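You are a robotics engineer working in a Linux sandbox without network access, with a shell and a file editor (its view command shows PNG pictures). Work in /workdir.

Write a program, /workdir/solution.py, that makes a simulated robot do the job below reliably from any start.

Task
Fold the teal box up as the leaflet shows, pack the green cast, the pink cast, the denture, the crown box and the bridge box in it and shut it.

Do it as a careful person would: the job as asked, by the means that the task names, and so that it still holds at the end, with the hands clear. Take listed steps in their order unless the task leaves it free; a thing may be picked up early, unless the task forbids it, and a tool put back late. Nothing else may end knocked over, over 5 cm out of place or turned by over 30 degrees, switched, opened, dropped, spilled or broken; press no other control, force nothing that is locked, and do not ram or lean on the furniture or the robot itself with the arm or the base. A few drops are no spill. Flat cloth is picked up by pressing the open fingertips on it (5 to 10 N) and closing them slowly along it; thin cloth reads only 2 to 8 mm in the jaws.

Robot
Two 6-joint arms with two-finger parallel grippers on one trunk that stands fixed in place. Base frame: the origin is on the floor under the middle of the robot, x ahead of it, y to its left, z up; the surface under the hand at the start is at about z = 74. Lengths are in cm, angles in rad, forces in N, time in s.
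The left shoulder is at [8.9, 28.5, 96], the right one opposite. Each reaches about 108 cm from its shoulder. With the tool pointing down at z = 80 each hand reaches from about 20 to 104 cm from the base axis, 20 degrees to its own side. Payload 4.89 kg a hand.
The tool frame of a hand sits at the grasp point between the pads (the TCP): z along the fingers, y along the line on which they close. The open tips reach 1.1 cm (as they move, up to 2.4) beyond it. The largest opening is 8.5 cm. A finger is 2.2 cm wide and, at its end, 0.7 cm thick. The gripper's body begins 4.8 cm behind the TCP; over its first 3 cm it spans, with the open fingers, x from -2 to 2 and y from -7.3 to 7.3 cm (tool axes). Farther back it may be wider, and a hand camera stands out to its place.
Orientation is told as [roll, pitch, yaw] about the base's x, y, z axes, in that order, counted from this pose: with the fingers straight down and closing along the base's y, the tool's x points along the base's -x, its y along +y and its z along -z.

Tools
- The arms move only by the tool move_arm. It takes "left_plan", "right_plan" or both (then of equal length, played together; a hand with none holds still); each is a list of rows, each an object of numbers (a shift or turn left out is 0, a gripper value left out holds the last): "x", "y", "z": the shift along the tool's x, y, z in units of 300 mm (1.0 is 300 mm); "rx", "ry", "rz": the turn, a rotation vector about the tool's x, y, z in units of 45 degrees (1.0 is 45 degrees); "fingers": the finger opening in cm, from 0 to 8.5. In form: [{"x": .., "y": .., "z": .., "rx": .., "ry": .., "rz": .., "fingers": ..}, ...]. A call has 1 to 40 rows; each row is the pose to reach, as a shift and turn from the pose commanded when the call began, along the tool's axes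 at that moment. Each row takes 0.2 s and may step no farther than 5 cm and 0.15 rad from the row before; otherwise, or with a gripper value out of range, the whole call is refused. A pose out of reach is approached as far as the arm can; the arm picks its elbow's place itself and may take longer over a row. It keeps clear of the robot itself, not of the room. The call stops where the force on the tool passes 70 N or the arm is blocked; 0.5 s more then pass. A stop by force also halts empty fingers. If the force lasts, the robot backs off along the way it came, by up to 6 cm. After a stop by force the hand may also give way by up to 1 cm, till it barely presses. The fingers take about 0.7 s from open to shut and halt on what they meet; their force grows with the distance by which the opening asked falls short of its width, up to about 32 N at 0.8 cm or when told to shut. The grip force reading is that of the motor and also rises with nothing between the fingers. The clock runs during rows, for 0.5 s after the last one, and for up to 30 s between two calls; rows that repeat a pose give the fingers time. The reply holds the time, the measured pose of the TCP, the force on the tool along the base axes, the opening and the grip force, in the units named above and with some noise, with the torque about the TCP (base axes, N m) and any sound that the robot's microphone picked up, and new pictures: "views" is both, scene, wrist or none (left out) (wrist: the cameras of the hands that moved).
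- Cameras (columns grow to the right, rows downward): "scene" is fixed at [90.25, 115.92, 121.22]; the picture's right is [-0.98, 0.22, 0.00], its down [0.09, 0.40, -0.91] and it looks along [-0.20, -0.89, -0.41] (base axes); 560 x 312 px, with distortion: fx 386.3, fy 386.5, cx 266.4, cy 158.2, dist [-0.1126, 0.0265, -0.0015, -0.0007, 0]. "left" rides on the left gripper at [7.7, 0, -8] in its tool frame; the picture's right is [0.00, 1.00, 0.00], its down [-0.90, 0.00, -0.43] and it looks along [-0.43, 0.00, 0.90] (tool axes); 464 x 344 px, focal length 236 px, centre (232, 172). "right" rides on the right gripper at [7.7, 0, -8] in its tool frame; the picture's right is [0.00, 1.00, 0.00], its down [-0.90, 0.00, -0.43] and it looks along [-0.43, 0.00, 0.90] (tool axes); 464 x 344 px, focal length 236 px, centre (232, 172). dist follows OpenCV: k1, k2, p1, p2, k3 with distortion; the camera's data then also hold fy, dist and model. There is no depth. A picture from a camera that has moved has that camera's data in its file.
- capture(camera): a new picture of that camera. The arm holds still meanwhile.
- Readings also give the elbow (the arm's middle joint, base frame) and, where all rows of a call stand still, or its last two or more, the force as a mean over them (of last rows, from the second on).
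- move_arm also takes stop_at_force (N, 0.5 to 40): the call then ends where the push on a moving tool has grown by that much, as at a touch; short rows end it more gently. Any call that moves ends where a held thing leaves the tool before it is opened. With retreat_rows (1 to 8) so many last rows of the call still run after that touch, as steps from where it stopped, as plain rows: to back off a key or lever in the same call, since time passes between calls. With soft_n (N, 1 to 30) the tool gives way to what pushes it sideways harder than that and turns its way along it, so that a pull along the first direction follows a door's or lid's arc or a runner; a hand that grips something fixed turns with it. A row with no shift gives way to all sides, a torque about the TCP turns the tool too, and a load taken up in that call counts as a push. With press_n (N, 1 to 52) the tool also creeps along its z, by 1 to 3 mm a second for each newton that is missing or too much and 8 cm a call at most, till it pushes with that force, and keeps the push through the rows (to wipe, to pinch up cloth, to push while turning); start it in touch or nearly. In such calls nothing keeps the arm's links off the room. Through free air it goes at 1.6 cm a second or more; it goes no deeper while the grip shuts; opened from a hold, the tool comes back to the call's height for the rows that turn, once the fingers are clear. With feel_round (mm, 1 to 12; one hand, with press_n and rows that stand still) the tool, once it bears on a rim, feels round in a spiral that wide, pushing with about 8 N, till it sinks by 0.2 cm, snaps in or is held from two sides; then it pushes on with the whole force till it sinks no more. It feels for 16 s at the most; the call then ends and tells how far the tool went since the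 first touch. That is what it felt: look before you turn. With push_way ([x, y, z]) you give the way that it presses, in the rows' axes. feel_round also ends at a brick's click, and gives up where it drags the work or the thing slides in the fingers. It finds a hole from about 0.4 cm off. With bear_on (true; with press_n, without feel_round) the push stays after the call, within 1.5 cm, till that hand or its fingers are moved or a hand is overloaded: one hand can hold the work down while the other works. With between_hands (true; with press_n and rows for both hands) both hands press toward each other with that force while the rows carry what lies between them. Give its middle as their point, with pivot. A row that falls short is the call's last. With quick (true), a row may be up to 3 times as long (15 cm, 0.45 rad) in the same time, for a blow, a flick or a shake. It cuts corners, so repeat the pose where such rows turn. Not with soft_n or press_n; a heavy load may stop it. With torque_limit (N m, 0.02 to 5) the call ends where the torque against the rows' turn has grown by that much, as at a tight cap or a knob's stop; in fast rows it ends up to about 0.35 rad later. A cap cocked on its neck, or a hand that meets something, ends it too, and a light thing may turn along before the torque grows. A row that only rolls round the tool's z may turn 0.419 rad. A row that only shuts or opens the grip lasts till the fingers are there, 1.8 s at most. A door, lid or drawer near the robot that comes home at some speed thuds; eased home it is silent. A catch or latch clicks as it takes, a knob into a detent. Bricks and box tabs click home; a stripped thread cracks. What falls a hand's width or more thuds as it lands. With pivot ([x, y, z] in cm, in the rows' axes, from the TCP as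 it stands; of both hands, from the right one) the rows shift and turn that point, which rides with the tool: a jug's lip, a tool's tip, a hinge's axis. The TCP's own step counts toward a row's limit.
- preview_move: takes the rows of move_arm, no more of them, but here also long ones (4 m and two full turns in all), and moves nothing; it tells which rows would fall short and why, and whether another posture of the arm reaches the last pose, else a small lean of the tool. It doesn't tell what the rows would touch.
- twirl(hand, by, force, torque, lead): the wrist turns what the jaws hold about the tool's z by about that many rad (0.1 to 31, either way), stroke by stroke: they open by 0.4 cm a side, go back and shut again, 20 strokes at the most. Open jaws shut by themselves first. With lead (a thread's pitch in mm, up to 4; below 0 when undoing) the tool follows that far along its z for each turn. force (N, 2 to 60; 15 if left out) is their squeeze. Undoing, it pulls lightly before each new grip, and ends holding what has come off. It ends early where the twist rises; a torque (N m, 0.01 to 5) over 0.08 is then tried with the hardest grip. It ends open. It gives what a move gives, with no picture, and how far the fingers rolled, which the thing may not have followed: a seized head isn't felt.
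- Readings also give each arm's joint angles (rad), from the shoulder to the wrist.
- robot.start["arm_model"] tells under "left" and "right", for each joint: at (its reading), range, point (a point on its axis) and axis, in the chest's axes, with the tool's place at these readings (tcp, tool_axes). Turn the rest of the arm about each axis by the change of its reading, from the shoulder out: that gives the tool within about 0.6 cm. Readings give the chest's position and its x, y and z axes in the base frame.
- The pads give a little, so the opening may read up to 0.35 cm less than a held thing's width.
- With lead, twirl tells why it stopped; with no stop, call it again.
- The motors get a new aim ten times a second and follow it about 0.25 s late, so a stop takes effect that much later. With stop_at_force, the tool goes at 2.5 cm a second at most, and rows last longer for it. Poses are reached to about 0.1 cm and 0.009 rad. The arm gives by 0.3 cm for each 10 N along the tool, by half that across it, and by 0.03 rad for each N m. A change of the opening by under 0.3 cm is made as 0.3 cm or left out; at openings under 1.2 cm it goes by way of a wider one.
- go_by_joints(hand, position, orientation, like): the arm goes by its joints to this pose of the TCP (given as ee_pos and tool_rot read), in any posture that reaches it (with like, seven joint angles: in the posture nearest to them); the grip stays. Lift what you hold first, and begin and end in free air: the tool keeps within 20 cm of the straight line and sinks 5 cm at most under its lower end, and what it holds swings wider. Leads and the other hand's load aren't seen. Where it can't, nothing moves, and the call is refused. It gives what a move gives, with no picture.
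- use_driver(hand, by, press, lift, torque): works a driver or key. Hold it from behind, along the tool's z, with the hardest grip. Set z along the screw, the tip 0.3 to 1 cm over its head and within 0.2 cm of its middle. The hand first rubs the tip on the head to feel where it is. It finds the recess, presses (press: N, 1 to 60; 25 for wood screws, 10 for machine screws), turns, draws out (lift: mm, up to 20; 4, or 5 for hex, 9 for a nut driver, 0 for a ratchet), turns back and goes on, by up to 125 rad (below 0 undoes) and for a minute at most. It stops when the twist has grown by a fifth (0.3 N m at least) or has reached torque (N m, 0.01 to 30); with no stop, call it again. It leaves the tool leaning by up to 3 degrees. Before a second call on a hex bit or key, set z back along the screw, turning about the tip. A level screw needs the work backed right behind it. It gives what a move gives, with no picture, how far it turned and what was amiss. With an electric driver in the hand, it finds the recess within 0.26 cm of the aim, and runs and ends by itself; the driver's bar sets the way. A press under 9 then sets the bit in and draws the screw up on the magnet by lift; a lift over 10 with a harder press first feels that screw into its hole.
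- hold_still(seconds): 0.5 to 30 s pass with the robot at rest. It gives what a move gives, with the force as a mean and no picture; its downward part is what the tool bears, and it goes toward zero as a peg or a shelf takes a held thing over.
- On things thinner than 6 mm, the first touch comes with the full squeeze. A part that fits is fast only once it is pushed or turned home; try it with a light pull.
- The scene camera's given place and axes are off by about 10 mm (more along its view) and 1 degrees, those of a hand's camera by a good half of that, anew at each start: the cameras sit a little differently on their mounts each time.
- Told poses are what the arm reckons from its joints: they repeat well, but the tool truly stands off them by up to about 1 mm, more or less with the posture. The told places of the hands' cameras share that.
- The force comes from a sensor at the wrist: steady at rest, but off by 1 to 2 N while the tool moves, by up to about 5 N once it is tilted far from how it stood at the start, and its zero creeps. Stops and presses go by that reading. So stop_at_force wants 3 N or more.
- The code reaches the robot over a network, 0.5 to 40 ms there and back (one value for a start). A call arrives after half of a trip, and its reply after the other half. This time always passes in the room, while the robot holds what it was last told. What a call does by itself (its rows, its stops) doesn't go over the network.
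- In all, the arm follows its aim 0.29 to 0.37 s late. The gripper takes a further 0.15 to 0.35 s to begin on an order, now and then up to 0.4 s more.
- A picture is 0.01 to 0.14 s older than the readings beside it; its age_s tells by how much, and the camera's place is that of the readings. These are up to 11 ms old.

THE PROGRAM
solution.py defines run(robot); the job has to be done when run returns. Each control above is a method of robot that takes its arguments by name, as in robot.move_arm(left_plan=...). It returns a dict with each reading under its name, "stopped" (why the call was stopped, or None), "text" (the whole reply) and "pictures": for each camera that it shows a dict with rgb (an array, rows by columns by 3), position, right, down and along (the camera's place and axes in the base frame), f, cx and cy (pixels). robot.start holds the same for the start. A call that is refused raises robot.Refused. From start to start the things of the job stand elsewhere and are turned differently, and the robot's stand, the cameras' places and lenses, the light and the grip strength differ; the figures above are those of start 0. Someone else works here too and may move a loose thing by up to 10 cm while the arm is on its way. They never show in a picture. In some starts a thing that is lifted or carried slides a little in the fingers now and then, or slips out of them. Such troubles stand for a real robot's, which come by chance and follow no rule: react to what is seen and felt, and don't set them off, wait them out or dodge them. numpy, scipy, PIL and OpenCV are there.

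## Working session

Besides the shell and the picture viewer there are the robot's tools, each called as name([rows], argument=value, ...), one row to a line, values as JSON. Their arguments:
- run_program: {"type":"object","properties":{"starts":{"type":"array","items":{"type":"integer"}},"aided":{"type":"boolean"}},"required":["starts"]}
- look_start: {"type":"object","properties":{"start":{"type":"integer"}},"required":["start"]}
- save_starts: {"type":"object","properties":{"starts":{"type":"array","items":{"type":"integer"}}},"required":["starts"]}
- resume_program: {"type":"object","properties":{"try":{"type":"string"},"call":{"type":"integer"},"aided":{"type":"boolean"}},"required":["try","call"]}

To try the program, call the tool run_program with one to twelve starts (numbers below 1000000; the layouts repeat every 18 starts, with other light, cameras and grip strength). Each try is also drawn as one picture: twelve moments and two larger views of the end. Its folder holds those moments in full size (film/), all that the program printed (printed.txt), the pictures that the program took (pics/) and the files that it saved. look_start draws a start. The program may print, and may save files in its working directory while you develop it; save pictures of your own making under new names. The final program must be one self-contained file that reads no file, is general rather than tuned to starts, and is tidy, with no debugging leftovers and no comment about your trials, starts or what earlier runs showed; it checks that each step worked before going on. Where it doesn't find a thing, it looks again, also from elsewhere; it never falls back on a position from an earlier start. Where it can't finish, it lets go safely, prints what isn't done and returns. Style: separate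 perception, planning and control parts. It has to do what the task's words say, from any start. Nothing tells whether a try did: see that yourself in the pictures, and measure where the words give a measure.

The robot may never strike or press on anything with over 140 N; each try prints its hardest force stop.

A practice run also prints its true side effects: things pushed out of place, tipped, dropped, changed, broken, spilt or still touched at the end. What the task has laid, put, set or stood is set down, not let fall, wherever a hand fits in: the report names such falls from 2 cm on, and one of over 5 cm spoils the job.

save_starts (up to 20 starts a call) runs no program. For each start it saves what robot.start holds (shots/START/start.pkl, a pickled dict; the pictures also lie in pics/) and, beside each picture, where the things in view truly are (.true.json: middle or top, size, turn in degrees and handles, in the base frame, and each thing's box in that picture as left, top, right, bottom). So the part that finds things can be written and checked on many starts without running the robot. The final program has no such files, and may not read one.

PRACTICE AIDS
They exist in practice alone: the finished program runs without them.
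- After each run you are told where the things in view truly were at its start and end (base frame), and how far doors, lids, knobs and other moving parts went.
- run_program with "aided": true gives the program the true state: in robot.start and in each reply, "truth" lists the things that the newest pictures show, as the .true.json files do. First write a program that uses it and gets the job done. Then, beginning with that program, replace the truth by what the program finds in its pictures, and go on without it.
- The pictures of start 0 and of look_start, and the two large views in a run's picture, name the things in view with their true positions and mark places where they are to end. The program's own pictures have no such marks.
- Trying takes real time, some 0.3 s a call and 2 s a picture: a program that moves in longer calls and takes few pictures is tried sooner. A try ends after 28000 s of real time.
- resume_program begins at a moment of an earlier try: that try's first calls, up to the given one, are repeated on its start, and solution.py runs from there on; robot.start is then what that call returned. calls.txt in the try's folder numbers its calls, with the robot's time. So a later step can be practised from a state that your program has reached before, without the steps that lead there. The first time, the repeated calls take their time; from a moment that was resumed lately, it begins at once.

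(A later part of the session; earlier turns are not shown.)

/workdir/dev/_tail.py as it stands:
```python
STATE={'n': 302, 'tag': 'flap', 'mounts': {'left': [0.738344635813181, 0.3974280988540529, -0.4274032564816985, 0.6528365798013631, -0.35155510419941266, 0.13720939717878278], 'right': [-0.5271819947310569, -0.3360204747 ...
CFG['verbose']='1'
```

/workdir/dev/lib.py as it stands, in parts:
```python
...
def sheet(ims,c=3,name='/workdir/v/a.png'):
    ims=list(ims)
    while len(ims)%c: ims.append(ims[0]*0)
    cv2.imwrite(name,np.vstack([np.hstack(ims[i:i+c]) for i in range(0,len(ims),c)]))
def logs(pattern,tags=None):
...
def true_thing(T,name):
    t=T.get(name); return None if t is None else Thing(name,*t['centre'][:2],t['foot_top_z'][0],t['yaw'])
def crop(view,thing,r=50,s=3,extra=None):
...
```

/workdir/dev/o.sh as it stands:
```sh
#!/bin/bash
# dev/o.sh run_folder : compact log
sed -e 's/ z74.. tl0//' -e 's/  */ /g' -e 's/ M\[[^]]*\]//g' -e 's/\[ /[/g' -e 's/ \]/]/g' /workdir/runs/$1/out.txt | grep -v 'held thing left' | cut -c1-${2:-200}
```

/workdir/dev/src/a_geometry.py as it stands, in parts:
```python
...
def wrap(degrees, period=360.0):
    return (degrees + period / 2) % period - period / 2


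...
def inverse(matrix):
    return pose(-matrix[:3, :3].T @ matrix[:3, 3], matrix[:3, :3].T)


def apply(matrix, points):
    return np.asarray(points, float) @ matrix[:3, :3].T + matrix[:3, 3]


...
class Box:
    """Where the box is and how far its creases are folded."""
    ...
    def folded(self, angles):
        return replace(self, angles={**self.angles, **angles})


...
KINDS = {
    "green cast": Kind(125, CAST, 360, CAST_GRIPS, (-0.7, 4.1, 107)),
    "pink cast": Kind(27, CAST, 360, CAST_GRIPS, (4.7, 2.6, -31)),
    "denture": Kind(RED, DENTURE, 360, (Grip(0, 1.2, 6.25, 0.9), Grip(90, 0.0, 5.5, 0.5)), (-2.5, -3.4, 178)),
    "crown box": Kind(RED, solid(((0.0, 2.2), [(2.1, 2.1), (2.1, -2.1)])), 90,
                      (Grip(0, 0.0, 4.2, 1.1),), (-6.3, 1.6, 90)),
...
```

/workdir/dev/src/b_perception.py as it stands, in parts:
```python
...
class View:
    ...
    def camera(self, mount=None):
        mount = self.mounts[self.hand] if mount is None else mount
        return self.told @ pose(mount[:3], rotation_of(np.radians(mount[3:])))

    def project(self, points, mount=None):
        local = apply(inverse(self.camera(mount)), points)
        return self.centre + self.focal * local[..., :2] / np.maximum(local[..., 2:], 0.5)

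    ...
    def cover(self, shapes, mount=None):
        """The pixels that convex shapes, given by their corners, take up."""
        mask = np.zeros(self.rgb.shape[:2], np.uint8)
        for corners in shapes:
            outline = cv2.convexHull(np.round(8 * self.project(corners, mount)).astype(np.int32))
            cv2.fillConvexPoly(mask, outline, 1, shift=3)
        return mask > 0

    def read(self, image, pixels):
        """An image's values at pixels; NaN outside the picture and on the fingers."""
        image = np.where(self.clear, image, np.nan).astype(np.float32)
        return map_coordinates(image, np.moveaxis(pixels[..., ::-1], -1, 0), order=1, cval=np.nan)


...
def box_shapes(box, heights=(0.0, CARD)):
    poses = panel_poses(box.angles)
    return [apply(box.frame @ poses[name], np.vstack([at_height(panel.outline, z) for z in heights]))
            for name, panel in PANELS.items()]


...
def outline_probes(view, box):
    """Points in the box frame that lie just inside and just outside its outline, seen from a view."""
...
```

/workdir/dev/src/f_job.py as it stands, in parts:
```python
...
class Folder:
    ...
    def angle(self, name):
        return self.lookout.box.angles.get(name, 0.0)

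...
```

```bash
cd /workdir/dev; cat src/d_control.py src/e_lookout.py
```

```text
# ======================================================================================
# Control
# ======================================================================================

TOOL_DOWN = np.diag([-1.0, 1.0, -1.0])
FAST, CARRYING, SLOW, GENTLE = 4.5, 3.0, 1.5, 0.6
MOST_ROWS = 40
GIVE = 0.03


class Hands:
    """Moves the two hands through absolute waypoints: (pose, finger gap), either may be None."""

    def __init__(self, robot):
        self.robot = robot
        self.reply, self.clicks = robot.start, 0
        self.aim = {hand: self.where(hand) for hand in SIDE}
        self.gap = {hand: min(self.opening(hand), WIDE_OPEN) for hand in SIDE}

    def where(self, hand):
        rotation = Rotation.from_euler("xyz", self.reply[f"{hand}_tool_rot"]).as_matrix()
        return pose(self.reply[f"{hand}_ee_pos"], rotation @ TOOL_DOWN)

    def force(self, hand):
        return np.array(self.reply[f"{hand}_force"], float)

    def opening(self, hand):
        return float(self.reply[f"{hand}_finger_gap"])

    def joints(self, hand):
        return np.array(self.reply[f"{hand}_joint angles"], float)

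    def _sample(self, ways, step):
        """Cuts the hands' ways into rows that reach their n-th waypoints together."""
        rows = {hand: [] for hand in ways}
        now = {hand: (self.aim[hand], self.gap[hand]) for hand in ways}
        turn_step = min(0.14, 0.14 * step)
        for index in range(max(len(way) for way in ways.values())):
            goals, count = {}, 1
            for hand, way in ways.items():
                goal, gap = way[min(index, len(way) - 1)]
                goal = now[hand][0] if goal is None else goal
                goals[hand] = (goal, now[hand][1] if gap is None else gap)
                count = max(count, np.linalg.norm((goal - now[hand][0])[:3, 3]) / step,
                            np.linalg.norm(turn_between(now[hand][0], goal)) / turn_step)
            count = int(np.ceil(count - 1e-6))
            for hand, (goal, gap) in goals.items():
                rows[hand] += [(blend(now[hand][0], goal, k / count), gap) for k in range(1, count + 1)]
            now = goals
        return rows

    def _plan(self, hand, rows):
        plan = []
        for goal, gap in rows:
            change = inverse(self.aim[hand]) @ goal
            values = [*change[:3, 3] / 30, *turn_between(np.eye(4), change) / (np.pi / 4), gap]
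            plan.append(dict(zip(("x", "y", "z", "rx", "ry", "rz", "fingers"), map(float, values))))
        return plan

    def _call(self, rows, **options):
        plans = {f"{hand}_plan": self._plan(hand, part) for hand, part in rows.items()}
        self.reply = self.robot.move_arm(**plans, **options)
        self.clicks += str(self.reply.get("heard")).count("click")
        for hand, part in rows.items():
            self.aim[hand], self.gap[hand] = part[-1]

    def _settle(self, hand, free):
        """Keeps the record of the commanded pose true; tells whether the hand arrived."""
        actual = self.where(hand)
        off = np.linalg.norm((actual - self.aim[hand])[:3, 3])
        askew = np.linalg.norm(turn_between(actual, self.aim[hand]))
        arrived = off < 2.0 and askew < 0.08 and not self.reply["stopped"]
        if not arrived:
            self.aim[hand] = actual
        elif free:
            self.aim[hand] = blend(self.aim[hand], actual, 1.0 if off > 0.15 or askew > 0.012 else 0.3)
        return arrived

    def follow(self, ways, step=FAST, free=True, carrying=False, **options):
        """Runs the ways of one or both hands; tells whether they got to their ends."""
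        rows = self._sample(ways, step)
        while all(rows.values()):
            self._call({hand: part[:MOST_ROWS] for hand, part in rows.items()}, **options)
            parted = re.search(r"row (\d+).*left the tool", self.reply["stopped"] or "")
            last = all(len(part) <= MOST_ROWS for part in rows.values())
            arrived = all([self._settle(hand, free and last) for hand in rows])
            if parted and not carrying:
                done = int(parted.group(1)) - 1
                rows = self._sample({hand: part[done:] for hand, part in rows.items()}, step)
            elif arrived:
                rows = {hand: part[MOST_ROWS:] for hand, part in rows.items()}
            else:
                return False
        return True

    def move(self, hand, way, step=FAST, free=True, **options):
        if not self.follow({hand: way}, step, free, **options):
            raise Failure(f"the {hand} hand did not get through ({self.reply['stopped']})")

    def move_both(self, ways, step=FAST, free=True):
        if not self.follow(ways, step, free):
            raise Failure(f"the hands did not get through ({self.reply['stopped']})")

    def work(self, hand, way, step=SLOW):
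        """A move in touch with the work."""
        self.move(hand, way, step, free=False)

    def creep(self, ways, newtons=8.0):
        """Moves slowly and stops at a touch; tells whether the way was free."""
        return self.follow(ways, SLOW, free=False, stop_at_force=newtons)

    def travel(self, hand, goal, gap=None):
        self.move(hand, plan_travel(hand, self.aim[hand], goal, gap))

    def lift(self, hand, height):
        self.move(hand, [(shifted(self.aim[hand], height * Z), None)])

    def set_gap(self, hand, gap):
        self.work(hand, [(None, gap)] * 5)

    def press(self, hand, newtons, **options):
        """Presses straight down with a set force."""
        down = self.aim[hand][:3, :3].T @ -Z
        self._call({hand: [(self.aim[hand], self.gap[hand])] * 5},
                   press_n=newtons, push_way=[float(v) for v in down], **options)
        if self.reply["stopped"]:
            self.aim[hand] = self.where(hand)
            raise Failure(f"the {hand} hand could not press ({self.reply['stopped']})")
        sunk = self.where(hand)[2, 3] - GIVE * newtons - self.aim[hand][2, 3]
        self.aim[hand] = shifted(self.aim[hand], sunk * Z)

    def drag(self, ways, newtons):
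        """Runs ways while the fingertips press down with a set force."""
        down = self.aim[next(iter(ways))][:3, :3].T @ -Z
        self.follow(ways, SLOW, free=False, press_n=newtons, push_way=[float(v) for v in down])
        self.aim.update({hand: shifted(self.where(hand), -GIVE * newtons * Z) for hand in ways})

    def release(self):
        """Both hands loosen their grip and back away along their fingers."""
        for hand in SIDE:
            here = (self.where(hand), min(self.opening(hand) + 1.5, WIDE_OPEN))
            self.follow({hand: [here] * 4 + [backed_off(here, 6)]}, SLOW)

    def wait(self, seconds):
        self.reply = self.robot.hold_still(seconds=seconds)

    def picture(self, camera):
        return self.robot.capture(camera=camera)["pictures"][camera]
class Lookout:
    """Points the hands' cameras and keeps what they have shown."""

    def __init__(self, hands):
        self.hands = hands
        self.mounts = {hand: np.zeros(6) for hand in SIDE}
        self.sightings = []
        self.box = self.bench = None
        self.things = {}

    def view(self, hand):
        picture = self.hands.picture(hand)
        return View(hand, picture, self.hands.where(hand), self.hands.opening(hand), self.mounts)

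    def give_room(self, hand):
        """Takes the other hand out of this one's way."""
        other = OTHER[hand]
        if np.linalg.norm((self.hands.aim[other] - plan_rest(other))[:3, 3]) > 3:
            self.hands.travel(other, plan_rest(other), WIDE_OPEN)

    def views_from(self, hand, tools):
        self.give_room(hand)
        views = []
        for tool in tools:
            self.hands.follow({hand: plan_travel(hand, self.hands.aim[hand], tool, WIDE_OPEN)})
            views.append(self.view(hand))
        return views

    def others(self, name):
        return [thing for thing in self.things.values() if thing.name != name]

    # ---- The scene as a whole ----

    def survey(self):
        """Finds the blank, the table, the leaflet and the things, and how the cameras sit."""
        views = []
        for aside in (0, -1, 1):
            for hand in ("right", "left"):
                views += self.views_from(hand, plan_scan(hand, aside))
            self.box = find_blank(views)
            if self.box:
                break
        else:
            raise Failure("the teal blank was not found")
        for hand in SIDE:
            views += self.views_from(hand, plan_blank_views(hand, self.box))
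        self.box = find_blank(views)
        self.calibrate(views)
        self.bench = Bench(find_table(views, self.box), find_leaflet(views, self.box))
        for name in KINDS:
            self.spot(name, views, afresh=True) or self.search(name)

    def calibrate(self, views):
        self.sightings.append((fit_box(views, self.box), views))
        self.box = calibrate(self.mounts, self.sightings)[-1]

    # ---- The things ----

    def spot(self, name, views, afresh=False):
        """Looks for a thing, unless afresh only where no other one is known; tells whether it was there."""
        known = [thing for thing in self.others(name) if is_inside(thing, self.box) or not afresh]
        for thing in find_things(views, name, TABLE, known):
            in_reach = min(stretch(hand, thing.place) for hand in SIDE) < TILTED_REACH + 12
            if thing.misfit < 0.6 and in_reach and clearance(self.bench.top, thing.place) < 2:
                if lies_on(thing, self.box):
                    thing = min(find_things(views, name, TABLE + CARD, known) or [thing],
                                key=lambda other: np.linalg.norm(other.place - thing.place))
                self.things[name] = thing
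                return True
        return False

    def search(self, name):
        """Looks round where a thing was last, and then all over the table."""
        if name in self.things:
            place = self.things[name].place
            hand = "right" if stretch("right", place) < UPRIGHT_REACH else "left"
            lean = np.interp(stretch(hand, place), (70, 105), (0, 30))
            for distance, twist in ((42, 0), (36, 70), (36, -70)):
                if self.spot(name, self.views_from(hand, [plan_view(hand, place, distance, twist, lean)])):
                    return
        for aside in (-1, 1, 0):
            for hand in ("right", "left"):
                if self.spot(name, self.views_from(hand, plan_scan(hand, aside)), afresh=True):
                    return
        raise Failure(f"the {name} was not found")

    # ---- The box ----

    def follow_blank(self, hands, expected):
        views = [self.view(hand) for hand in hands]
        self.box = fit_box(views, search_box(views, expected, 12, 30))

    def look_at_box(self, ranges=None):
        """Both cameras look at the box; the creases named may stand anywhere in their ranges."""
        ranges = ranges or {}
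        views = [self.view(hand) for hand in SIDE]
        box = self.box
        for name, (least, most) in [*ranges.items()] * 2:
            box = search_angle(views, box, name, steps(least, most, 6))
        self.box = fit_box(views, search_box(views, box, 2, 5), tuple(ranges))
        return views
```

```bash
cd /workdir/dev; cat src/f_job.py
```

```text
# ======================================================================================
# The job
# ======================================================================================

class Carrier:
    """Takes the things from place to place."""

    HOVER = 11.0

    def __init__(self, hands, lookout):
        self.hands, self.lookout = hands, lookout

    def park(self, name, route):
        def plan(thing):
            return plan_parking(thing, route, self.lookout.bench, self.lookout.others(name))

        for _ in range(5):
            if self.bring(name, plan):
                return
        raise Failure(f"the {name} could not be set aside")

    def pack(self, name):
        def plan(thing):
            return plan_packing(thing, self.lookout.box, self.lookout.others(name))

        for allowed in (0.45, 0.55, 0.65, 0.8, 1.0, 1.5):
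            if plan(self.lookout.things[name]) is None:
                self.park(name, [self.lookout.box])
            self.bring(name, plan)
            if misplacement(self.lookout.things[name], self.lookout.box) < allowed:
                return
        raise Failure(f"the {name} could not be packed")

    def bring(self, name, plan):
        """Takes a thing and sets it down as planned; tells whether that worked."""
        transfer = self.approach(name, plan)
        if transfer is None:
            return False
        arrived = self.take(transfer) and self.carry(name, transfer) and self.set_down(transfer)
        if arrived and self.is_propped_up(transfer):
            back = replace(transfer, take=self.hands.aim[transfer.hand], leave=transfer.take)
            arrived = False
            if self.carry(name, back):
                self.set_down(back)
        self.let_go(transfer)
        if arrived:
            moved = transfer.leave @ inverse(transfer.take) @ self.lookout.things[name].frame
            self.lookout.things[name] = Thing(name, *moved[:3, 3], yaw_of(moved))
        self.look_for(name, transfer.hand)
        return arrived

    def look_for(self, name, hand):
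        if not self.lookout.spot(name, [self.lookout.view(hand)]):
            self.lookout.search(name)

    def approach(self, name, plan):
        """Gets a hand over a thing and sees from there that it is still in its place."""
        hands, looked_from = self.hands, None
        for _ in range(6):
            transfer = plan(self.lookout.things[name])
            if transfer is None:
                return None
            hand, (hover, _) = transfer.hand, backed_off((transfer.take, None), self.HOVER)
            if looked_from == hand and is_near(hands.aim[hand], hover):
                return transfer
            self.lookout.give_room(hand)
            hands.travel(hand, hover, WIDE_OPEN)
            self.look_for(name, hand)
            looked_from = hand
        return None

    def holds(self, transfer):
        return abs(self.hands.opening(transfer.hand) - transfer.width) < transfer.tolerance

    def take(self, transfer):
        hands, hand = self.hands, transfer.hand
        around = (transfer.take, min(transfer.width + transfer.play, WIDE_OPEN))
        hands.move(hand, [backed_off(around, 8)] * 2 + [backed_off(around, 5.5)] * 2)
        if not hands.creep({hand: [around]}):
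            return False
        hands.set_gap(hand, 0.0)
        return self.holds(transfer)

    def carry(self, name, transfer):
        lookout = self.lookout
        way = plan_carry(transfer, lookout.bench, list_obstacles(lookout.box, lookout.bench, lookout.others(name)))
        self.hands.follow({transfer.hand: way}, CARRYING, carrying=True)
        return is_near(self.hands.where(transfer.hand), way[-1][0]) and self.hands.opening(transfer.hand) > 1.5

    def set_down(self, transfer):
        hands, hand = self.hands, transfer.hand
        hands.creep({hand: [(shifted(transfer.leave, -0.3 * Z), None)]}, 3.5)
        hands.aim[hand] = hands.where(hand)
        return hands.opening(hand) > 1.5

    def is_propped_up(self, transfer):
        """Whether a thing touched down early: it has slid in the fingers, or something is under it."""
        return (self.hands.where(transfer.hand) - transfer.leave)[2, 3] > 0.6

    def let_go(self, transfer):
        hands, hand = self.hands, transfer.hand
        hands.set_gap(hand, min(max(hands.opening(hand), transfer.width) + 0.8, WIDE_OPEN))
        here = (hands.aim[hand], None)
        hands.move(hand, [backed_off(here, 7), (backed_off(here, self.HOVER)[0], WIDE_OPEN)] + [(None, None)] * 2)


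class Slider:
    """Slides the flat blank over the table under pressing fingertips."""

    HOVER = 26.0

    def __init__(self, hands, lookout):
        self.hands, self.lookout = hands, lookout

    def slide(self, goal, slack):
        """Brings the blank to a place, stage by stage, to within some cm and twice as many degrees."""
        for _ in range(10):
            blank = self.lookout.box
            to_turn = abs(wrap(goal.yaw - blank.yaw))
            if np.hypot(goal.x - blank.x, goal.y - blank.y) < slack and to_turn < 2 * slack:
                return
            self.stage(blank, blank_between(blank, goal, 1 / np.ceil(max(to_turn, 1) / 50)))
        raise Failure("the blank could not be slid to the work place")

    def stage(self, blank, goal):
        hands, lookout = self.hands, self.lookout
        points = plan_press_points(blank, goal)

        def ways(box, *heights):
            return {hand: placed(box.frame, [above(point, z) for z in heights]) for hand, point in points.items()}

        if len(points) == 1:
            lookout.give_room(*points)
        hands.move_both({hand: plan_travel(hand, hands.aim[hand], *way[0])
                         for hand, way in ways(blank, self.HOVER).items()})
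        lookout.follow_blank(points, blank)
        if not is_near(lookout.box.frame, blank.frame):
            return
        blank = lookout.box
        hands.move_both(ways(blank, 4))
        if hands.creep(ways(blank, 0.3)):
            boxes = plan_drag(blank, goal, points)
            hands.drag({hand: [ways(box, -0.2)[hand][0] for box in boxes[:1] * 5 + boxes + boxes[-1:]]
                        for hand in points}, 14)
            blank = boxes[-1]
        hands.move_both(ways(blank, 1), SLOW)
        hands.move_both(ways(blank, self.HOVER))
        lookout.follow_blank(points, blank)


class Folder:
    """Folds the box and shuts it; ways are given in the box frame."""

    def __init__(self, hands, lookout):
        self.hands, self.lookout = hands, lookout

    def angle(self, name):
        return self.lookout.box.angles.get(name, 0.0)

    def expect(self, angles):
        self.lookout.box = self.lookout.box.folded(angles)

    def at_box(self, ways):
        return {hand: placed(self.lookout.box.frame, way) for hand, way in ways.items()}

    def move(self, **ways):
        self.hands.move_both(self.at_box(ways))

    def work(self, step=SLOW, **ways):
        self.hands.move_both(self.at_box(ways), step, free=False)

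    def go_to_standby(self):
        for hand in SIDE:
            self.hands.travel(hand, *self.at_box({hand: [plan_standby(hand)]})[hand][0])

    def withdraw(self, first):
        """Both hands rise from the box, one after the other, and go to where they see it."""
        for hand in (first, OTHER[first]):
            self.hands.lift(hand, 3)
        self.hands.move_both({hand: [(shifted(aim, excess(TABLE + 15, aim[2, 3]) * Z), None)]
                              + self.at_box({hand: [plan_standby(hand)]})[hand] + [(None, None)]
                              for hand, aim in self.hands.aim.items()})

    def until(self, done, action, hand, ranges, task):
        """Repeats an action of a hand until a look at the box shows that it has worked."""
        for attempt in range(3):
            try:
                action(attempt)
            except Failure as trouble:
                print(f"Trouble while trying to {task}: {trouble}.")
                self.hands.release()
            self.withdraw(hand)
            self.lookout.look_at_box(ranges)
            if done():
                return
        raise Failure(f"could not {task}")

    def come_down(self, hand, start, holding, newtons):
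        """One hand comes to the start of its way while the other one holds the box down."""
        holder = OTHER[hand]
        self.move(**{hand: [above(start, 13)]})
        self.move(**{hand: [above(start, 6.5)], holder: [above(holding, 13), above(holding, 6.5)]})
        if not self.hands.creep(self.at_box({hand: [above(start, 0.3)], holder: [above(holding, 0.3)]}), 10):
            raise Failure("something is under the fingers")
        self.hands.press(holder, newtons, bear_on=True)

    def scoop(self, hand, edge, holding):
        """Feels for a flat panel's edge and gets the fingers under it."""
        self.come_down(hand, plan_bite(edge, -0.7), holding, 30)
        self.work(**{hand: [plan_bite(edge, -0.5)] * 3})
        unloaded, outward = self.hands.force(hand), self.lookout.box.frame[:3, :3] @ vec(*edge.outward, 0)
        for bite in steps(0.2, 1.2, 0.25):
            self.work(**{hand: [plan_bite(edge, bite)] * 3})
            push = (self.hands.force(hand) - unloaded) @ outward
            if push > 1.5:
                bite += (6 - push) / 20
                break
        self.work(**{hand: plan_scoop(edge, bite)})

    # ---- The steps of the leaflet ----

    def fold(self):
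        self.go_to_standby()
        self.lookout.calibrate([self.lookout.view(hand) for hand in SIDE])
        for hand in ("right", "left"):
            self.fold_side(hand)
        for hand in ("right", "left"):
            self.fold_ear(hand, "front")
        self.raise_front()
        self.roll_front()
        for hand in ("right", "left"):
            self.fold_ear(hand, "back")
        self.fold_wings()
        self.fold_flap()

    def fold_side(self, hand):
        """The side is laid almost flat on the floor, so that it springs back to upright."""
        name, holding = f"{hand} side", plan_hold(OTHER[hand], -SIDE[hand] * 4, 0, 12)

        def action(attempt):
            first = 20 if self.angle(name) < 28 else self.angle(name) - 20
            way = plan_side(hand, first, 160 + 5 * attempt)
            if self.angle(name) < 28:
                self.scoop(hand, side_edge(hand), holding)
            else:
                self.come_down(hand, beside(way[0], SIDE[hand] * 2, 0, 0), holding, 30)
            self.work(FAST, **{hand: way})
            self.hands.wait(6)
            self.work(FAST, **{hand: plan_side(hand, 152, 72)})

        self.until(lambda: self.angle(name) > 84, action, hand, {name: (0, 108)}, f"fold the {name}")

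    def fold_ear(self, hand, end):
        name = f"{hand} {end} ear"
        holding = plan_hold(OTHER[hand], -SIDE[hand] * 4, 2.5 if end == "front" else -0.5, 10, gap=6)

        def action(_):
            way = plan_ear(hand, end, -60, 150)
            self.come_down(hand, way[0], holding, 15)
            self.work(**{hand: way})
            self.hands.wait(5)
            self.work(FAST, **{hand: plan_ear(hand, end, 140, 60)})
            self.expect({name: 86})

        self.until(lambda: self.angle(name) > 60, action, hand, {f"{hand} side": (66, 102)}, f"fold the {name}")

    def raise_front(self):
        def action(_):
            self.scoop("right", FRONT_EDGE, FRONT_HOLD)
            self.work(right=plan_front(16, 99))
            self.hands.wait(2)
            way = plan_front(94, 35)
            self.work(right=way + [beside(way[-1], 0, -3, 0)])

        self.until(lambda: self.angle("front wall") > 25, action, "right",
                   {"front wall": (0, 90), "inner wall": (0, 24)}, "raise the front wall")

    def roll_front(self):
        """Rolls the inner wall over the ears and locks it."""
        def action(_):
            way = plan_roll(35, 250)
            start = beside(way[0], 0, -3, 0)
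            self.come_down("right", start, FRONT_HOLD, 30)
            self.work(right=[start] + way[:22])
            for index in range(22, len(way), 2):
                self.work(right=way[index:index + 2])
                if np.linalg.norm(self.hands.force("right")) > 30:
                    raise Failure("the inner wall is jammed")
            self.lock_front()
            self.expect({"wall top": 92, "inner wall": 88, **{name: 90 for name in self.lookout.box.angles
                                                              if name.endswith(("side", "ear"))}})

        self.until(lambda: abs(self.angle("front wall") - 90) < 8 and self.hands.clicks > 0, action, "right",
                   {"front wall": (30, 96)}, "lock the front wall")

    def lock_front(self):
        """Squeezes the double wall at its foot and presses on its top till the tabs click home."""
        top = on_wall_top(0)
        over = (above(top, 1.7)[0], 3.0)
        for _ in range(3):
            self.work(FAST, right=[astride_front(3.0, 1.7)] + [astride_front(3.0, 0.65)] * 2)
            self.work(FAST, right=[astride_front(1.9, 0.6)] * 4 + [astride_front(0.0, 0.6)] * 12)
            self.hands.set_gap("right", 3.0)
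            self.move(right=[over] + [above(top, 1.7)] * 4 + [above(top, 0.4)])
            for newtons in (8, 15, 28):
                self.hands.press("right", newtons)
            self.hands.wait(2)
            if self.hands.clicks:
                return
            self.move(right=[above(top, 1.7)] + [over] * 4 + [astride_front(3.0, 6.5)])

    def fold_wings(self):
        """The left hand raises the lid by its left wing and holds it while the right wing is folded."""
        holding = plan_hold("right", 3.5, -0.5, 18, gap=6)

        def twist(hand, top):
            self.work(**{hand: [pinch_wing(hand, angle) for angle in (*steps(0, top, 6), *[top] * 6)]})
            self.work(FAST, **{hand: [pinch_wing(hand, angle) for angle in steps(top, 50, 10)]})

        def action(_):
            self.scoop("left", WING_EDGE, holding)
            self.work(left=plan_raise_lid(8, 92))
            self.work(left=[pinch_wing("left", 0, 4.6)] * 2 + [pinch_wing("left", 0)] * 6)
            twist("left", 120)
            self.hands.lift("right", 4)
            astride = pinch_wing("right", 0, 4.0)
            self.move(right=[above(holding, 8), (beside(holding, 10, -2, 18)[0], 4.0),
                             beside(backed_off(astride, 7), 3, 0, 0), backed_off(astride, 6), astride])
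            self.hands.set_gap("right", 0.0)
            twist("right", 112)
            astride = pinch_wing("right", 50, 3.0)
            self.work(FAST, right=[astride] * 4 + [backed_off(astride, 8), plan_standby("right")])
            leaning = [{"back wall": angle, "lid": 2} for angle in steps(80, 52, 7)]
            astride = pinch_wing("left", 50, 3.0, leaning[-1])
            self.work(left=[pinch_wing("left", 50, 0.0, lid) for lid in leaning] + [astride] * 4)
            self.work(FAST, left=[backed_off(astride, 7)])
            self.expect({"left wing": 52, "right wing": 52})

        self.until(lambda: min(map(self.angle, ("back wall", "left wing", "right wing"))) > 30, action, "left",
                   {"back wall": (0, 72), "left wing": (0, 84), "right wing": (0, 84)}, "fold the lid's wings")

    def fold_flap(self):
        holding = plan_hold("right", 3.5, -0.5, 25, gap=6)

        def action(_):
            lid = {name: self.angle(name) for name in ("back wall", "lid")}
            astride = pinch_flap({**lid, "flap": self.angle("flap")}, 6.0)
            self.move(left=[beside(backed_off(astride, 6), -6, -4, 5), backed_off(astride, 6)],
                      right=[above(holding, 13), above(holding, 6.5)])
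            self.work(right=[above(holding, 0.3)])
            self.hands.press("right", 25, bear_on=True)
            self.work(left=[astride])
            self.hands.set_gap("left", 0.0)
            way = plan_flap(lid, self.angle("flap"), 108)
            self.work(left=way + way[-1:] * 6)
            way = plan_flap(lid, 100, 50)
            astride = (way[-1][0], 3.0)
            self.work(FAST, left=way + [astride] * 4 + [backed_off(astride, 8)])

        self.until(lambda: self.angle("flap") > 30, action, "left",
                   {"back wall": (24, 72), "flap": (0, 84)}, "fold the lid's flap")

    # ---- Shutting ----

    def shut(self):
        self.go_to_standby()
        self.lookout.look_at_box({"back wall": (24, 72)})

        def action(_):
            self.sweep_lid()
            self.tuck_wings()
            self.tuck_flap()
            self.expect({"back wall": 88, "left wing": 88, "right wing": 88, "flap": 88})

        self.until(lambda: self.angle("back wall") + self.angle("lid") > 172, action, "right",
                   {"lid": (0, 92)}, "shut the lid")

    def sweep_lid(self):
        """The left hand brings the lid over, and the right one takes hold of its right wing."""
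        holding = on_wall_top(2, 32)
        way = plan_sweep(self.angle("back wall") + self.angle("lid") - 8, 128)
        self.move(left=[beside(way[0], -18, 1, 12), beside(way[0], -10, 3, 4), beside(way[0], 0, 3, 1)],
                  right=[above(holding, 8), above(holding, 2)])
        self.work(right=[above(holding, 0.3)])
        self.hands.press("right", 12, bear_on=True)
        self.work(2.5, left=way)
        self.hands.wait(3)
        self.work(left=plan_sweep(122, 113))
        self.hands.lift("right", 3)
        hook = cup_wing("right", 20, 35)
        self.move(right=[beside(holding, 10, -3, 6), beside(hook, 9, -2, 1), beside(hook, 4, 1, 0), hook,
                         cup_wing("right", 25, 35)])

    def tuck_wings(self):
        """Both hands squeeze the wings in and lower the lid till they are between the sides."""
        behind, hook = plan_sweep(113, 113)[0], cup_wing("left", 21, 35)
        self.move(left=[beside(behind, 0, 2, 1), beside(behind, -6, 4, 4), beside(hook, -5, 3, 3),
                        beside(hook, -3, 1, 0), hook, cup_wing("left", 25, 35)])
        self.work(GENTLE, **{hand: [cup_wing(hand, 25, fold) for fold in np.repeat(steps(45, 110, 10), 2)]
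                             for hand in SIDE})
        self.work(**{hand: [cup_wing(hand, lid, 110) for lid in steps(25, 68, 3)] for hand in SIDE})

    def tuck_flap(self):
        """The left hand backs the box while the right one squeezes the flap in and presses the lid home."""
        loose, back = cup_wing("left", 68, 70), cup_back(68)
        self.work(FAST, left=[loose] * 3 + [backed_off(loose, 6)])
        self.move(left=[beside(backed_off(back, 6), -3, 0, 4), backed_off(back, 3)])
        self.work(GENTLE, left=[back])
        loose, hook = cup_wing("right", 68, 70), cup_flap(60, 38)
        self.work(FAST, right=[loose] * 3 + [backed_off(loose, 6)])
        self.move(right=[beside(backed_off(hook, 6), 3, 0, 2), backed_off(hook, 3), hook])
        self.work(GENTLE, right=[cup_flap(65, fold) for fold in np.repeat(steps(50, 118, 10), 2)])
        self.work(GENTLE, right=[cup_flap(lid, 118) for lid in steps(65, 78, 2)])
        self.work(right=[cup_flap(78, fold) for fold in steps(100, 0, 20)])
        self.work(GENTLE, right=[cup_flap(lid, 0) for lid in (83, 87, 90, 90, 90)])
        self.move(left=[backed_off(back, 6), beside(backed_off(back, 6), -10, 0, 10)])
        self.hands.wait(3)


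class Job:
    """The steps of the job in their order."""

    def __init__(self, robot):
        self.hands = Hands(robot)
        self.lookout = Lookout(self.hands)
        self.carrier = Carrier(self.hands, self.lookout)
        self.folder = Folder(self.hands, self.lookout)

    def make_room(self):
        """Brings the blank to where both hands reach it, and the things to its right."""
        lookout, slider = self.lookout, Slider(self.hands, self.lookout)
        lookout.survey()
        work_place = choose_work_place(lookout.bench)
        route = plan_blank_route(lookout.box, work_place, lookout.bench)
        self.set_aside(route, lambda thing: is_in_the_way(thing, route))
        for place, slack in zip(route[1:], (4.0, 4.0, 1.5)):
            slider.slide(place, slack)
        self.set_aside([work_place], lambda thing: is_in_the_way(thing, [work_place]) or not is_at_hand(thing, work_place))

    def pack(self):
        for name in KINDS:
            self.carrier.pack(name)

    def set_aside(self, route, misplaced):
        for _ in range(3 * len(KINDS)):
            things = [thing for thing in self.lookout.things.values() if misplaced(thing)]
            if not things:
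                return
            nearest = min(things, key=lambda thing: min(stretch(hand, thing.place) for hand in SIDE))
            self.carrier.park(nearest.name, route)
        raise Failure("there is no room to fold the box")
```

```bash
cd /workdir; dev/o.sh 046_start10 220 | tail -70; cat dev/lib.py; cat dev/r9.py; nproc; free -g
```

```text
[305 t=621] spot green cast 1v true 66.1,-9.3,74.0,79 tilt 0 err 0.12,0.04,-1 m0.08
[309 t=628] taken r gap 5.00 intool [0.04 -0.06 2.17] yaw 180 tilt 0
[311 t=635] carried r gap 5.00 intool [0.04 -0.1 2.53] yaw -180 tilt 0
[312 t=639] down 0.36
[315 t=642] spot green cast 1v true 56.0,15.5,74.3,48 tilt 0 err 0.15,0.04,0 m0.09 inbox -0.04,-0.08,0 mis 0.19
[317 t=647] spot pink cast 1v true 52.8,-13.6,74.0,130 tilt 0 err -0.07,-0.05,0 m0.10
[321 t=654] taken r gap 5.00 intool [0.02 0.07 2.17] yaw -0 tilt 0
[323 t=662] carried r gap 5.00 intool [0.09 -0.04 2.17] yaw 0 tilt 0
[324 t=666] down -0.02
[327 t=670] spot pink cast 1v true 57.4,10.1,74.3,-90 tilt 0 err 0.01,0.09,2 m0.12 inbox 0.08,-0.03,0 mis 0.10
[329 t=673] spot denture 1v true 73.1,-21.0,74.0,118 tilt 0 err 0.10,-0.05,-1 m0.07
[333 t=680] taken r gap 6.19 intool [-1.12 -0.04 1.82] yaw -89 tilt 0
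[335 t=687] carried r gap 6.19 intool [-1.14 -0.05 1.89] yaw -90 tilt 0
[336 t=691] down 0.07
[339 t=695] spot denture 1v true 48.6,13.2,74.3,119 tilt 0 err 0.26,0.09,1 m0.08 inbox -0.09,0.05,0 mis 0.27
[341 t=699] spot crown box 1v true 84.1,-20.0,74.0,-60 tilt 0 err -0.15,-0.05,2 m0.09
[345 t=706] taken r gap 4.19 intool [-0.1 0.03 2.27] yaw -180 tilt 0
[347 t=713] carried r gap 4.19 intool [0.01 0.01 2.68] yaw -180 tilt 1
[348 t=717] down 0.38
[351 t=720] spot crown box 1v true 51.0,19.1,74.3,121 tilt 0 err -0.03,0.24,0 m0.08 inbox 0.02,-0.04,0 mis 0.22
[353 t=725] spot bridge box 1v true 72.1,-32.0,74.0,31 tilt 0 err 0.04,-0.05,0 m0.10
[357 t=731] taken r gap 3.80 intool [-0.03 -0.05 2.24] yaw -180 tilt 0
[359 t=739] carried r gap 3.80 intool [-0.04 -0.1 2.23] yaw -180 tilt 0
[360 t=742] down -0.07
[363 t=746] spot bridge box 1v true 52.3,7.4,74.3,32 tilt 0 err 0.54,0.11,-4 m0.11 inbox -0.07,0.07,0 mis 0.69
[365 t=747] spot bridge box 1v true 52.3,7.4,74.3,32 tilt 0 err 0.36,0.09,-4 m0.12 inbox -0.07,0.07,0 mis 0.53
[369 t=754] taken r gap 3.80 intool [0.32 -0.05 2.33] yaw 179 tilt 0
[371 t=761] carried r gap 3.80 intool [0.3 -0.04 2.3] yaw 179 tilt 0
[372 t=765] down 0.01
[375 t=769] spot bridge box 1v true 52.0,7.3,74.3,32 tilt 0 err 0.39,0.08,-4 m0.13 inbox 0.24,-0.00,0 mis 0.30
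[375 t=769] ==== MARK packed 04:47:55
[379 t=776] look box 52.6,12.7,-59.6 err -0.07,0.24,0.3 | true LS=90 RS=90 LFE=90 RFE=90 LBE=86 RBE=86 FW=90 WT=93 IW=86 BW=36 FLAP=53 LW=52 RW=48 | seen BW=37
[381] w t=782 box 0.07,-0.23,-0.3 |r [2. -7.79 6.44] F[-0.7 -0.3 0.9] g0.00 | LS=90 RS=90 RBE=86 FW=90 WT=93 IW=86 FLAP=53 LW=52
[383] w t=789 box 0.05,-0.22,-0.2 |l [-3.64 0.7 17.17] F[1.1 1.6 1.7] g4.00 | LS=90 RS=90 FW=90 WT=93 IW=86 LID=36 FLAP=53 LW=52 RW=48
[385] w t=794 box 0.05,-0.22,-0.2 |l [-3.63 3.99 18.75] F[0.6 0.6 0.7] g4.03 | LS=90 RS=90 FW=90 WT=93 IW=86 LID=27 FLAP=53 LW=52 RW=48
[389] w t=806 box -0.08,-0.39,0.2 |l [-7.45 3.51 14.8] F[-4.4 1.2 1.] g4.12 |r [7.41 3.51 14.88] F[5. 0.4 -2.9] g4.16 | LS=90 RS=90 LBE=89 RBE=89 BW=86 LID=28 FLAP=53 LW=106 RW=102
[390] w t=810 box -0.16,-0.12,0.5 |l [-7.49 -1.51 9.19] F[-2.6 -0.5 4.2] g4.19 |r [7.41 -1.45 9.22] F[4.3 -0.2 -1.2] g4.16 | LS=90 RS=90 LBE=90 WT=93 IW=86 LID=66 FLAP=53 LW=106 RW=101
[391] w t=813 box -0.90,-0.11,0.2 |l [-10.04 -3.53 14.45] F[0.6 -0.1 2.2] g5.63 | RS=90 RBE=90 FW=90 WT=93 IW=87 LID=66 FLAP=53 LW=88 RW=88
[393] w t=820 box -0.90,-0.13,0.1 |l [-2.97 6.93 5.1] F[0.2 2.8 -0.3] g4.84 | LS=90 RS=90 LBE=90 RBE=90 BW=90 LID=66 FLAP=53 LW=88 RW=88
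[394] w t=822 box -0.89,-0.13,0.2 |r [10.12 -3.6 14.56] F[0.7 0.3 -0.9] g5.69 | LS=90 RS=90 LBE=90 RBE=90 BW=90 LID=66 FLAP=53 LW=88 RW=88
[396] w t=830 box -0.88,0.11,0.4 |r [1.05 -3.81 10.43] F[1.5 -6.3 2.9] g3.96 | LBE=89 RBE=89 FW=90 WT=93 IW=87 BW=85 LID=72 FLAP=100 RW=88
[397] w t=832 box -0.86,0.18,0.5 |r [1.05 -4.55 7.72] F[0.9 -5.7 3.3] g3.92 | LBE=89 RBE=89 FW=90 WT=93 IW=87 BW=87 LID=82 FLAP=103 RW=88
[398] w t=835 box -0.85,-0.06,0.7 |r [1.02 -5.66 9.05] F[-0.2 -0.3 -1.1] g6.35 | LBE=89 RBE=89 FW=90 WT=93 IW=87 BW=87 LID=83 FLAP=93 RW=88
[399] w t=837 box -0.84,-0.06,0.5 |r [1.03 -6.1 6.16] F[-0.2 -1.1 2.8] g6.41 | LBE=90 RBE=90 FW=90 WT=93 IW=87 BW=88 LID=91 FLAP=89 RW=88
[406 t=847] look box 52.3,13.6,-58.8 err -0.02,0.17,0.2 | true LS=90 RS=90 LFE=90 RFE=90 LBE=90 RBE=90 FW=90 WT=93 IW=87 BW=88 LID=91 FLAP=88 LW=88 RW=88 | seen LID=90
[406 t=847] ==== MARK shut 04:49:54
import glob,pickle,time,sys
for _f in sorted(glob.glob('/workdir/dev/src/[abc]*.py')): exec(compile(open(_f).read(),_f,'exec'))
np.set_printoptions(suppress=True,linewidth=220,precision=2)
def surveys(): 
    for f in sorted(glob.glob('/workdir/runs/03[89]*/survey.pkl')):
        d=pickle.load(open(f,'rb')); m={h:np.zeros(6) for h in SIDE}
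        yield int(f.split('start')[1].split('/')[0]),d,m,[View(h,p,T,8.5,m) for h,p,T in d['shots']]
def err(b,T):
    d=inverse(T)@b.frame; return np.r_[d[:2,3],yaw_of(d)]
def draw(view,box=None,s=2,edges=None):
    im=cv2.resize(view.rgb.astype(np.uint8)[:,:,::-1],None,fx=s,fy=s,interpolation=cv2.INTER_CUBIC)
    cs,_=cv2.findContours(cv2.resize((~view.clear).astype(np.uint8),None,fx=s,fy=s),0,1); cv2.drawContours(im,cs,-1,(255,0,255),1)
    if box is not None:
        for sh in box_shapes(box,(CARD,)): cv2.polylines(im,[np.round((view.project(sh)+.5)*s*8-4).astype(np.int32)],True,(0,0,255),1,cv2.LINE_AA,3)
        e=find_box_edges(view,box,3)
        for p in e.seen: cv2.circle(im,tuple(np.round((p+.5)*s-.5).astype(int)),1,(0,255,255),-1)
    return im
def sheet(ims,c=3,name='/workdir/v/a.png'):
    ims=list(ims)
    while len(ims)%c: ims.append(ims[0]*0)
    cv2.imwrite(name,np.vstack([np.hstack(ims[i:i+c]) for i in range(0,len(ims),c)]))
def logs(pattern,tags=None):
    for f in sorted(glob.glob('/workdir/runs/'+pattern+'/log.pkl')):
        with open(f,'rb') as fh:
            while True:
                try: d=pickle.load(fh)
                except EOFError: break
                if tags and d['tag'] not in tags: continue
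                d['run']=f.split('/')[-2]; d['V']=[View(h,p,T,g,d['mounts']) for h,p,T,g,_ in d['views']]; d['T']={}
                for v in d['views']: d['T'].update(v[4])
                yield d
def true_thing(T,name):
    t=T.get(name); return None if t is None else Thing(name,*t['centre'][:2],t['foot_top_z'][0],t['yaw'])
def crop(view,thing,r=50,s=3,extra=None):
    im=view.rgb.astype(np.uint8)[:,:,::-1].copy()
    c=view.project(thing.place+Z).round().astype(int)
    big=cv2.resize(im,None,fx=s,fy=s,interpolation=cv2.INTER_CUBIC)
    if extra is not None:
        cs,_=cv2.findContours(cv2.resize(extra.astype(np.uint8),None,fx=s,fy=s,interpolation=0),cv2.RETR_LIST,1); cv2.drawContours(big,cs,-1,(0,255,0),1)
    big=cv2.copyMakeBorder(big,300*s,300*s,300*s,300*s,0); x,y=(np.clip(c,-200,600)+300)*s
    return big[y-r*s:y+r*s,x-r*s:x+r*s]
exec(open('/workdir/dev/lib.py').read())
seen=set()
for d in logs(sys.argv[1],['spot']):
    n=d['name']; v=d['V'][0]; t=true_thing(d['T'],n)
    if t is None or t.z<74.2: continue
    oth=[true_thing(d['T'],m) for m in KINDS if m!=n and m in d['T']]
    F=[f for f in find_things([v],n,t.z,oth) if np.linalg.norm(f.place-t.place)<3]
    e=(inverse(v.camera())[:3,:3]@(F[0].place-t.place))[:2] if F else None
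    print(d['run'],n,F and np.round((*e,wrap(F[0].yaw-t.yaw,KINDS[n].symmetry),F[0].misfit),2))
    if n not in seen and 'cast' in n:
        seen.add(n); c=v.project(t.place+Z).round().astype(int)
        r=slice(c[1]-45,c[1]-25); print(np.round(np.angle(v.tint[r,c[0]+10],deg=True)).astype(int), np.round(np.abs(v.tint[r,c[0]+10]),2), np.argmax(v.cover([t.corners])[r,c[0]+10]),sep='\n')
2
               total        used        free      shared  buff/cache   available
Mem:               3           0           3           0           0           3
Swap:              0           0           0
```

```bash
cd /workdir; cat > dev/s1.py <<'E'
exec(open('/workdir/dev/lib.py').read())
ims=[]
for d in logs('046*',['spot']):
    n=d['name']; v=d['V'][0]; t=true_thing(d['T'],n)
    if t is None or t.z<74.2 or n not in('bridge box','denture'): continue
    oth=[true_thing(d['T'],m) for m in KINDS if m!=n and m in d['T']]
    hue=KINDS[n].hue
    col=(np.abs(v.tint) > 0.11) & (np.abs(wrap(np.angle(v.tint, deg=True) - hue)) < 24)
    ims+= [crop(v,t,55,4,col),crop(v,t,55,4,v.cover([t.corners]))]
    print(n,apply(inverse(Box(**d['box']).frame),v.camera()[:3,3]))
sheet(ims[:4],4)
E
python3 dev/s1.py
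```

```text
denture [ -2.25 -12.43  21.61]
bridge box [  4.95 -11.12  22.14]
bridge box [  4.9  -10.6   22.19]
bridge box [  5.13 -11.16  22.2 ]
```

View /workdir/v/a.png

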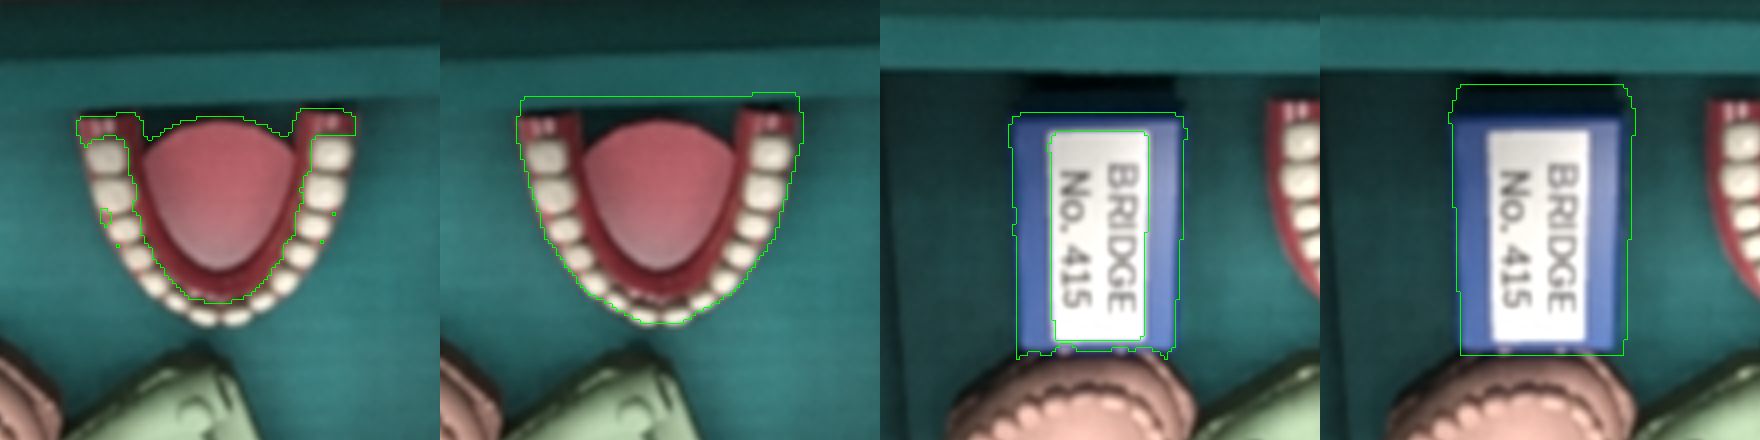

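```bash
cd /workdir; cat > dev/s2.py <<'E'
exec(open('/workdir/dev/lib.py').read())
def mismatch(views, box):
    wrong=[]
    for view in views:
        inside, outside = (view.read(view.teal, view.project(apply(box.frame, p))) for p in outline_probes(view, box))
        wrong += [1-inside, outside]
    return np.nanmean(np.concatenate(wrong))
def agreement(views,box):
    shapes = box_shapes(box)
    return sum((2.0 * view.teal[view.cover(shapes) & view.clear] - 1).sum() for view in views)
for d in logs('04[346]*',['look']):
    if not d['run'].endswith(('t10','t6')): continue
    b=Box(**d['box']); V=d['V']; A=d['true'][3]
    o=f"{d['run']} {list(d['ranges'])[:2]} mm {mismatch(V,b):.3f} off2 {mismatch(V,replace(b,x=b.x+2)):.3f} off4 {mismatch(V,replace(b,y=b.y+4)):.3f}"
    if any('side' in k for k in d['ranges']):
        for e in ('right front ear','right back ear','left front ear'):
            o+=f" | {A[e]:.0f}: "+' '.join(f"{agreement(V,b.folded({e:a}))-agreement(V,b.folded({e:86})):.0f}" for a in(-36,0,30,60))
    print(o)
E
python3 dev/s2.py
```

```text
043_start10 ['right side'] mm 0.050 off2 0.246 off4 0.476 | -36: 420 -33 -59 -54 | -36: 449 -216 -160 -42 | 0: 447 1079 794 455
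043_start10 ['left side'] mm 0.104 off2 0.290 off4 0.476 | -36: 405 2 -33 -45 | -36: 420 -184 -143 -23 | -35: 360 114 72 18
043_start10 ['right side'] mm 0.069 off2 0.277 off4 0.472 | 84: -924 -338 -257 -167 | -36: 440 -111 -81 7 | -35: 386 115 72 15
043_start10 ['left side'] mm 0.070 off2 0.315 off4 0.476 | 84: -925 -363 -273 -182 | -36: 455 -129 -89 -9 | 85: -793 -213 -164 -115
043_start10 ['front wall', 'inner wall'] mm 0.053 off2 0.307 off4 0.455
043_start10 ['front wall'] mm 0.065 off2 0.329 off4 0.492
043_start10 ['front wall'] mm 0.075 off2 0.326 off4 0.478
043_start10 ['right side'] mm 0.069 off2 0.308 off4 0.475 | 90: -1220 -954 -522 -117 | -36: 406 -189 -134 -25 | 90: -991 -716 -338 -46
043_start10 ['right side'] mm 0.062 off2 0.309 off4 0.474 | 90: -1238 -976 -544 -117 | -36: 400 -206 -137 -28 | 90: -999 -730 -359 -53
043_start10 ['right side'] mm 0.061 off2 0.323 off4 0.472 | 90: -1244 -969 -535 -121 | -36: 405 -189 -136 -29 | 90: -984 -735 -356 -49
043_start6 ['right side'] mm 0.038 off2 0.261 off4 0.456 | -34: 614 6 -21 -21 | -34: 644 -53 -69 11 | 0: 505 1224 788 425
043_start6 ['left side'] mm 0.098 off2 0.303 off4 0.470 | -34: 590 19 -10 -14 | -34: 601 -72 -65 8 | -35: 556 38 -6 -28
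043_start6 ['right side'] mm 0.074 off2 0.302 off4 0.459 | 84: -919 -472 -348 -200 | -34: 582 3 -5 40 | -35: 564 47 -8 -29
043_start6 ['left side'] mm 0.077 off2 0.343 off4 0.461 | 84: -930 -448 -334 -190 | -34: 595 -26 -23 29 | 85: -898 -432 -326 -205
043_start6 ['front wall', 'inner wall'] mm 0.061 off2 0.370 off4 0.447
043_start6 ['front wall'] mm 0.068 off2 0.327 off4 0.472
043_start6 ['right side'] mm 0.062 off2 0.351 off4 0.467 | 90: -1221 -1041 -630 -215 | -34: 610 -57 -48 18 | 90: -1178 -961 -575 -189
043_start6 ['right side'] mm 0.064 off2 0.323 off4 0.465 | 90: -1215 -1086 -706 -276 | -34: 600 -48 -49 16 | 90: -1175 -991 -609 -249
043_start6 ['right side'] mm 0.066 off2 0.354 off4 0.460 | 90: -1219 -1046 -624 -197 | -34: 586 -64 -57 11 | 90: -1179 -958 -576 -189
044_start10 ['front wall'] mm 0.069 off2 0.326 off4 0.498
044_start10 ['right side'] mm 0.039 off2 0.323 off4 0.489 | 90: -1235 -1030 -588 -162 | 85: -956 -683 -437 -167 | 90: -1012 -769 -371 -53
044_start10 ['left side'] mm 0.007 off2 0.308 off4 0.474 | 90: -1224 -958 -547 -130 | 85: -948 -647 -427 -167 | 90: -1045 -809 -395 -66
044_start10 ['back wall', 'left wing'] mm 0.009 off2 0.319 off4 0.482
044_start10 ['back wall', 'flap'] mm 0.013 off2 0.294 off4 0.497
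046_start10 ['back wall'] mm 0.016 off2 0.314 off4 0.551
046_start10 ['lid'] mm 0.011 off2 0.355 off4 0.472
```

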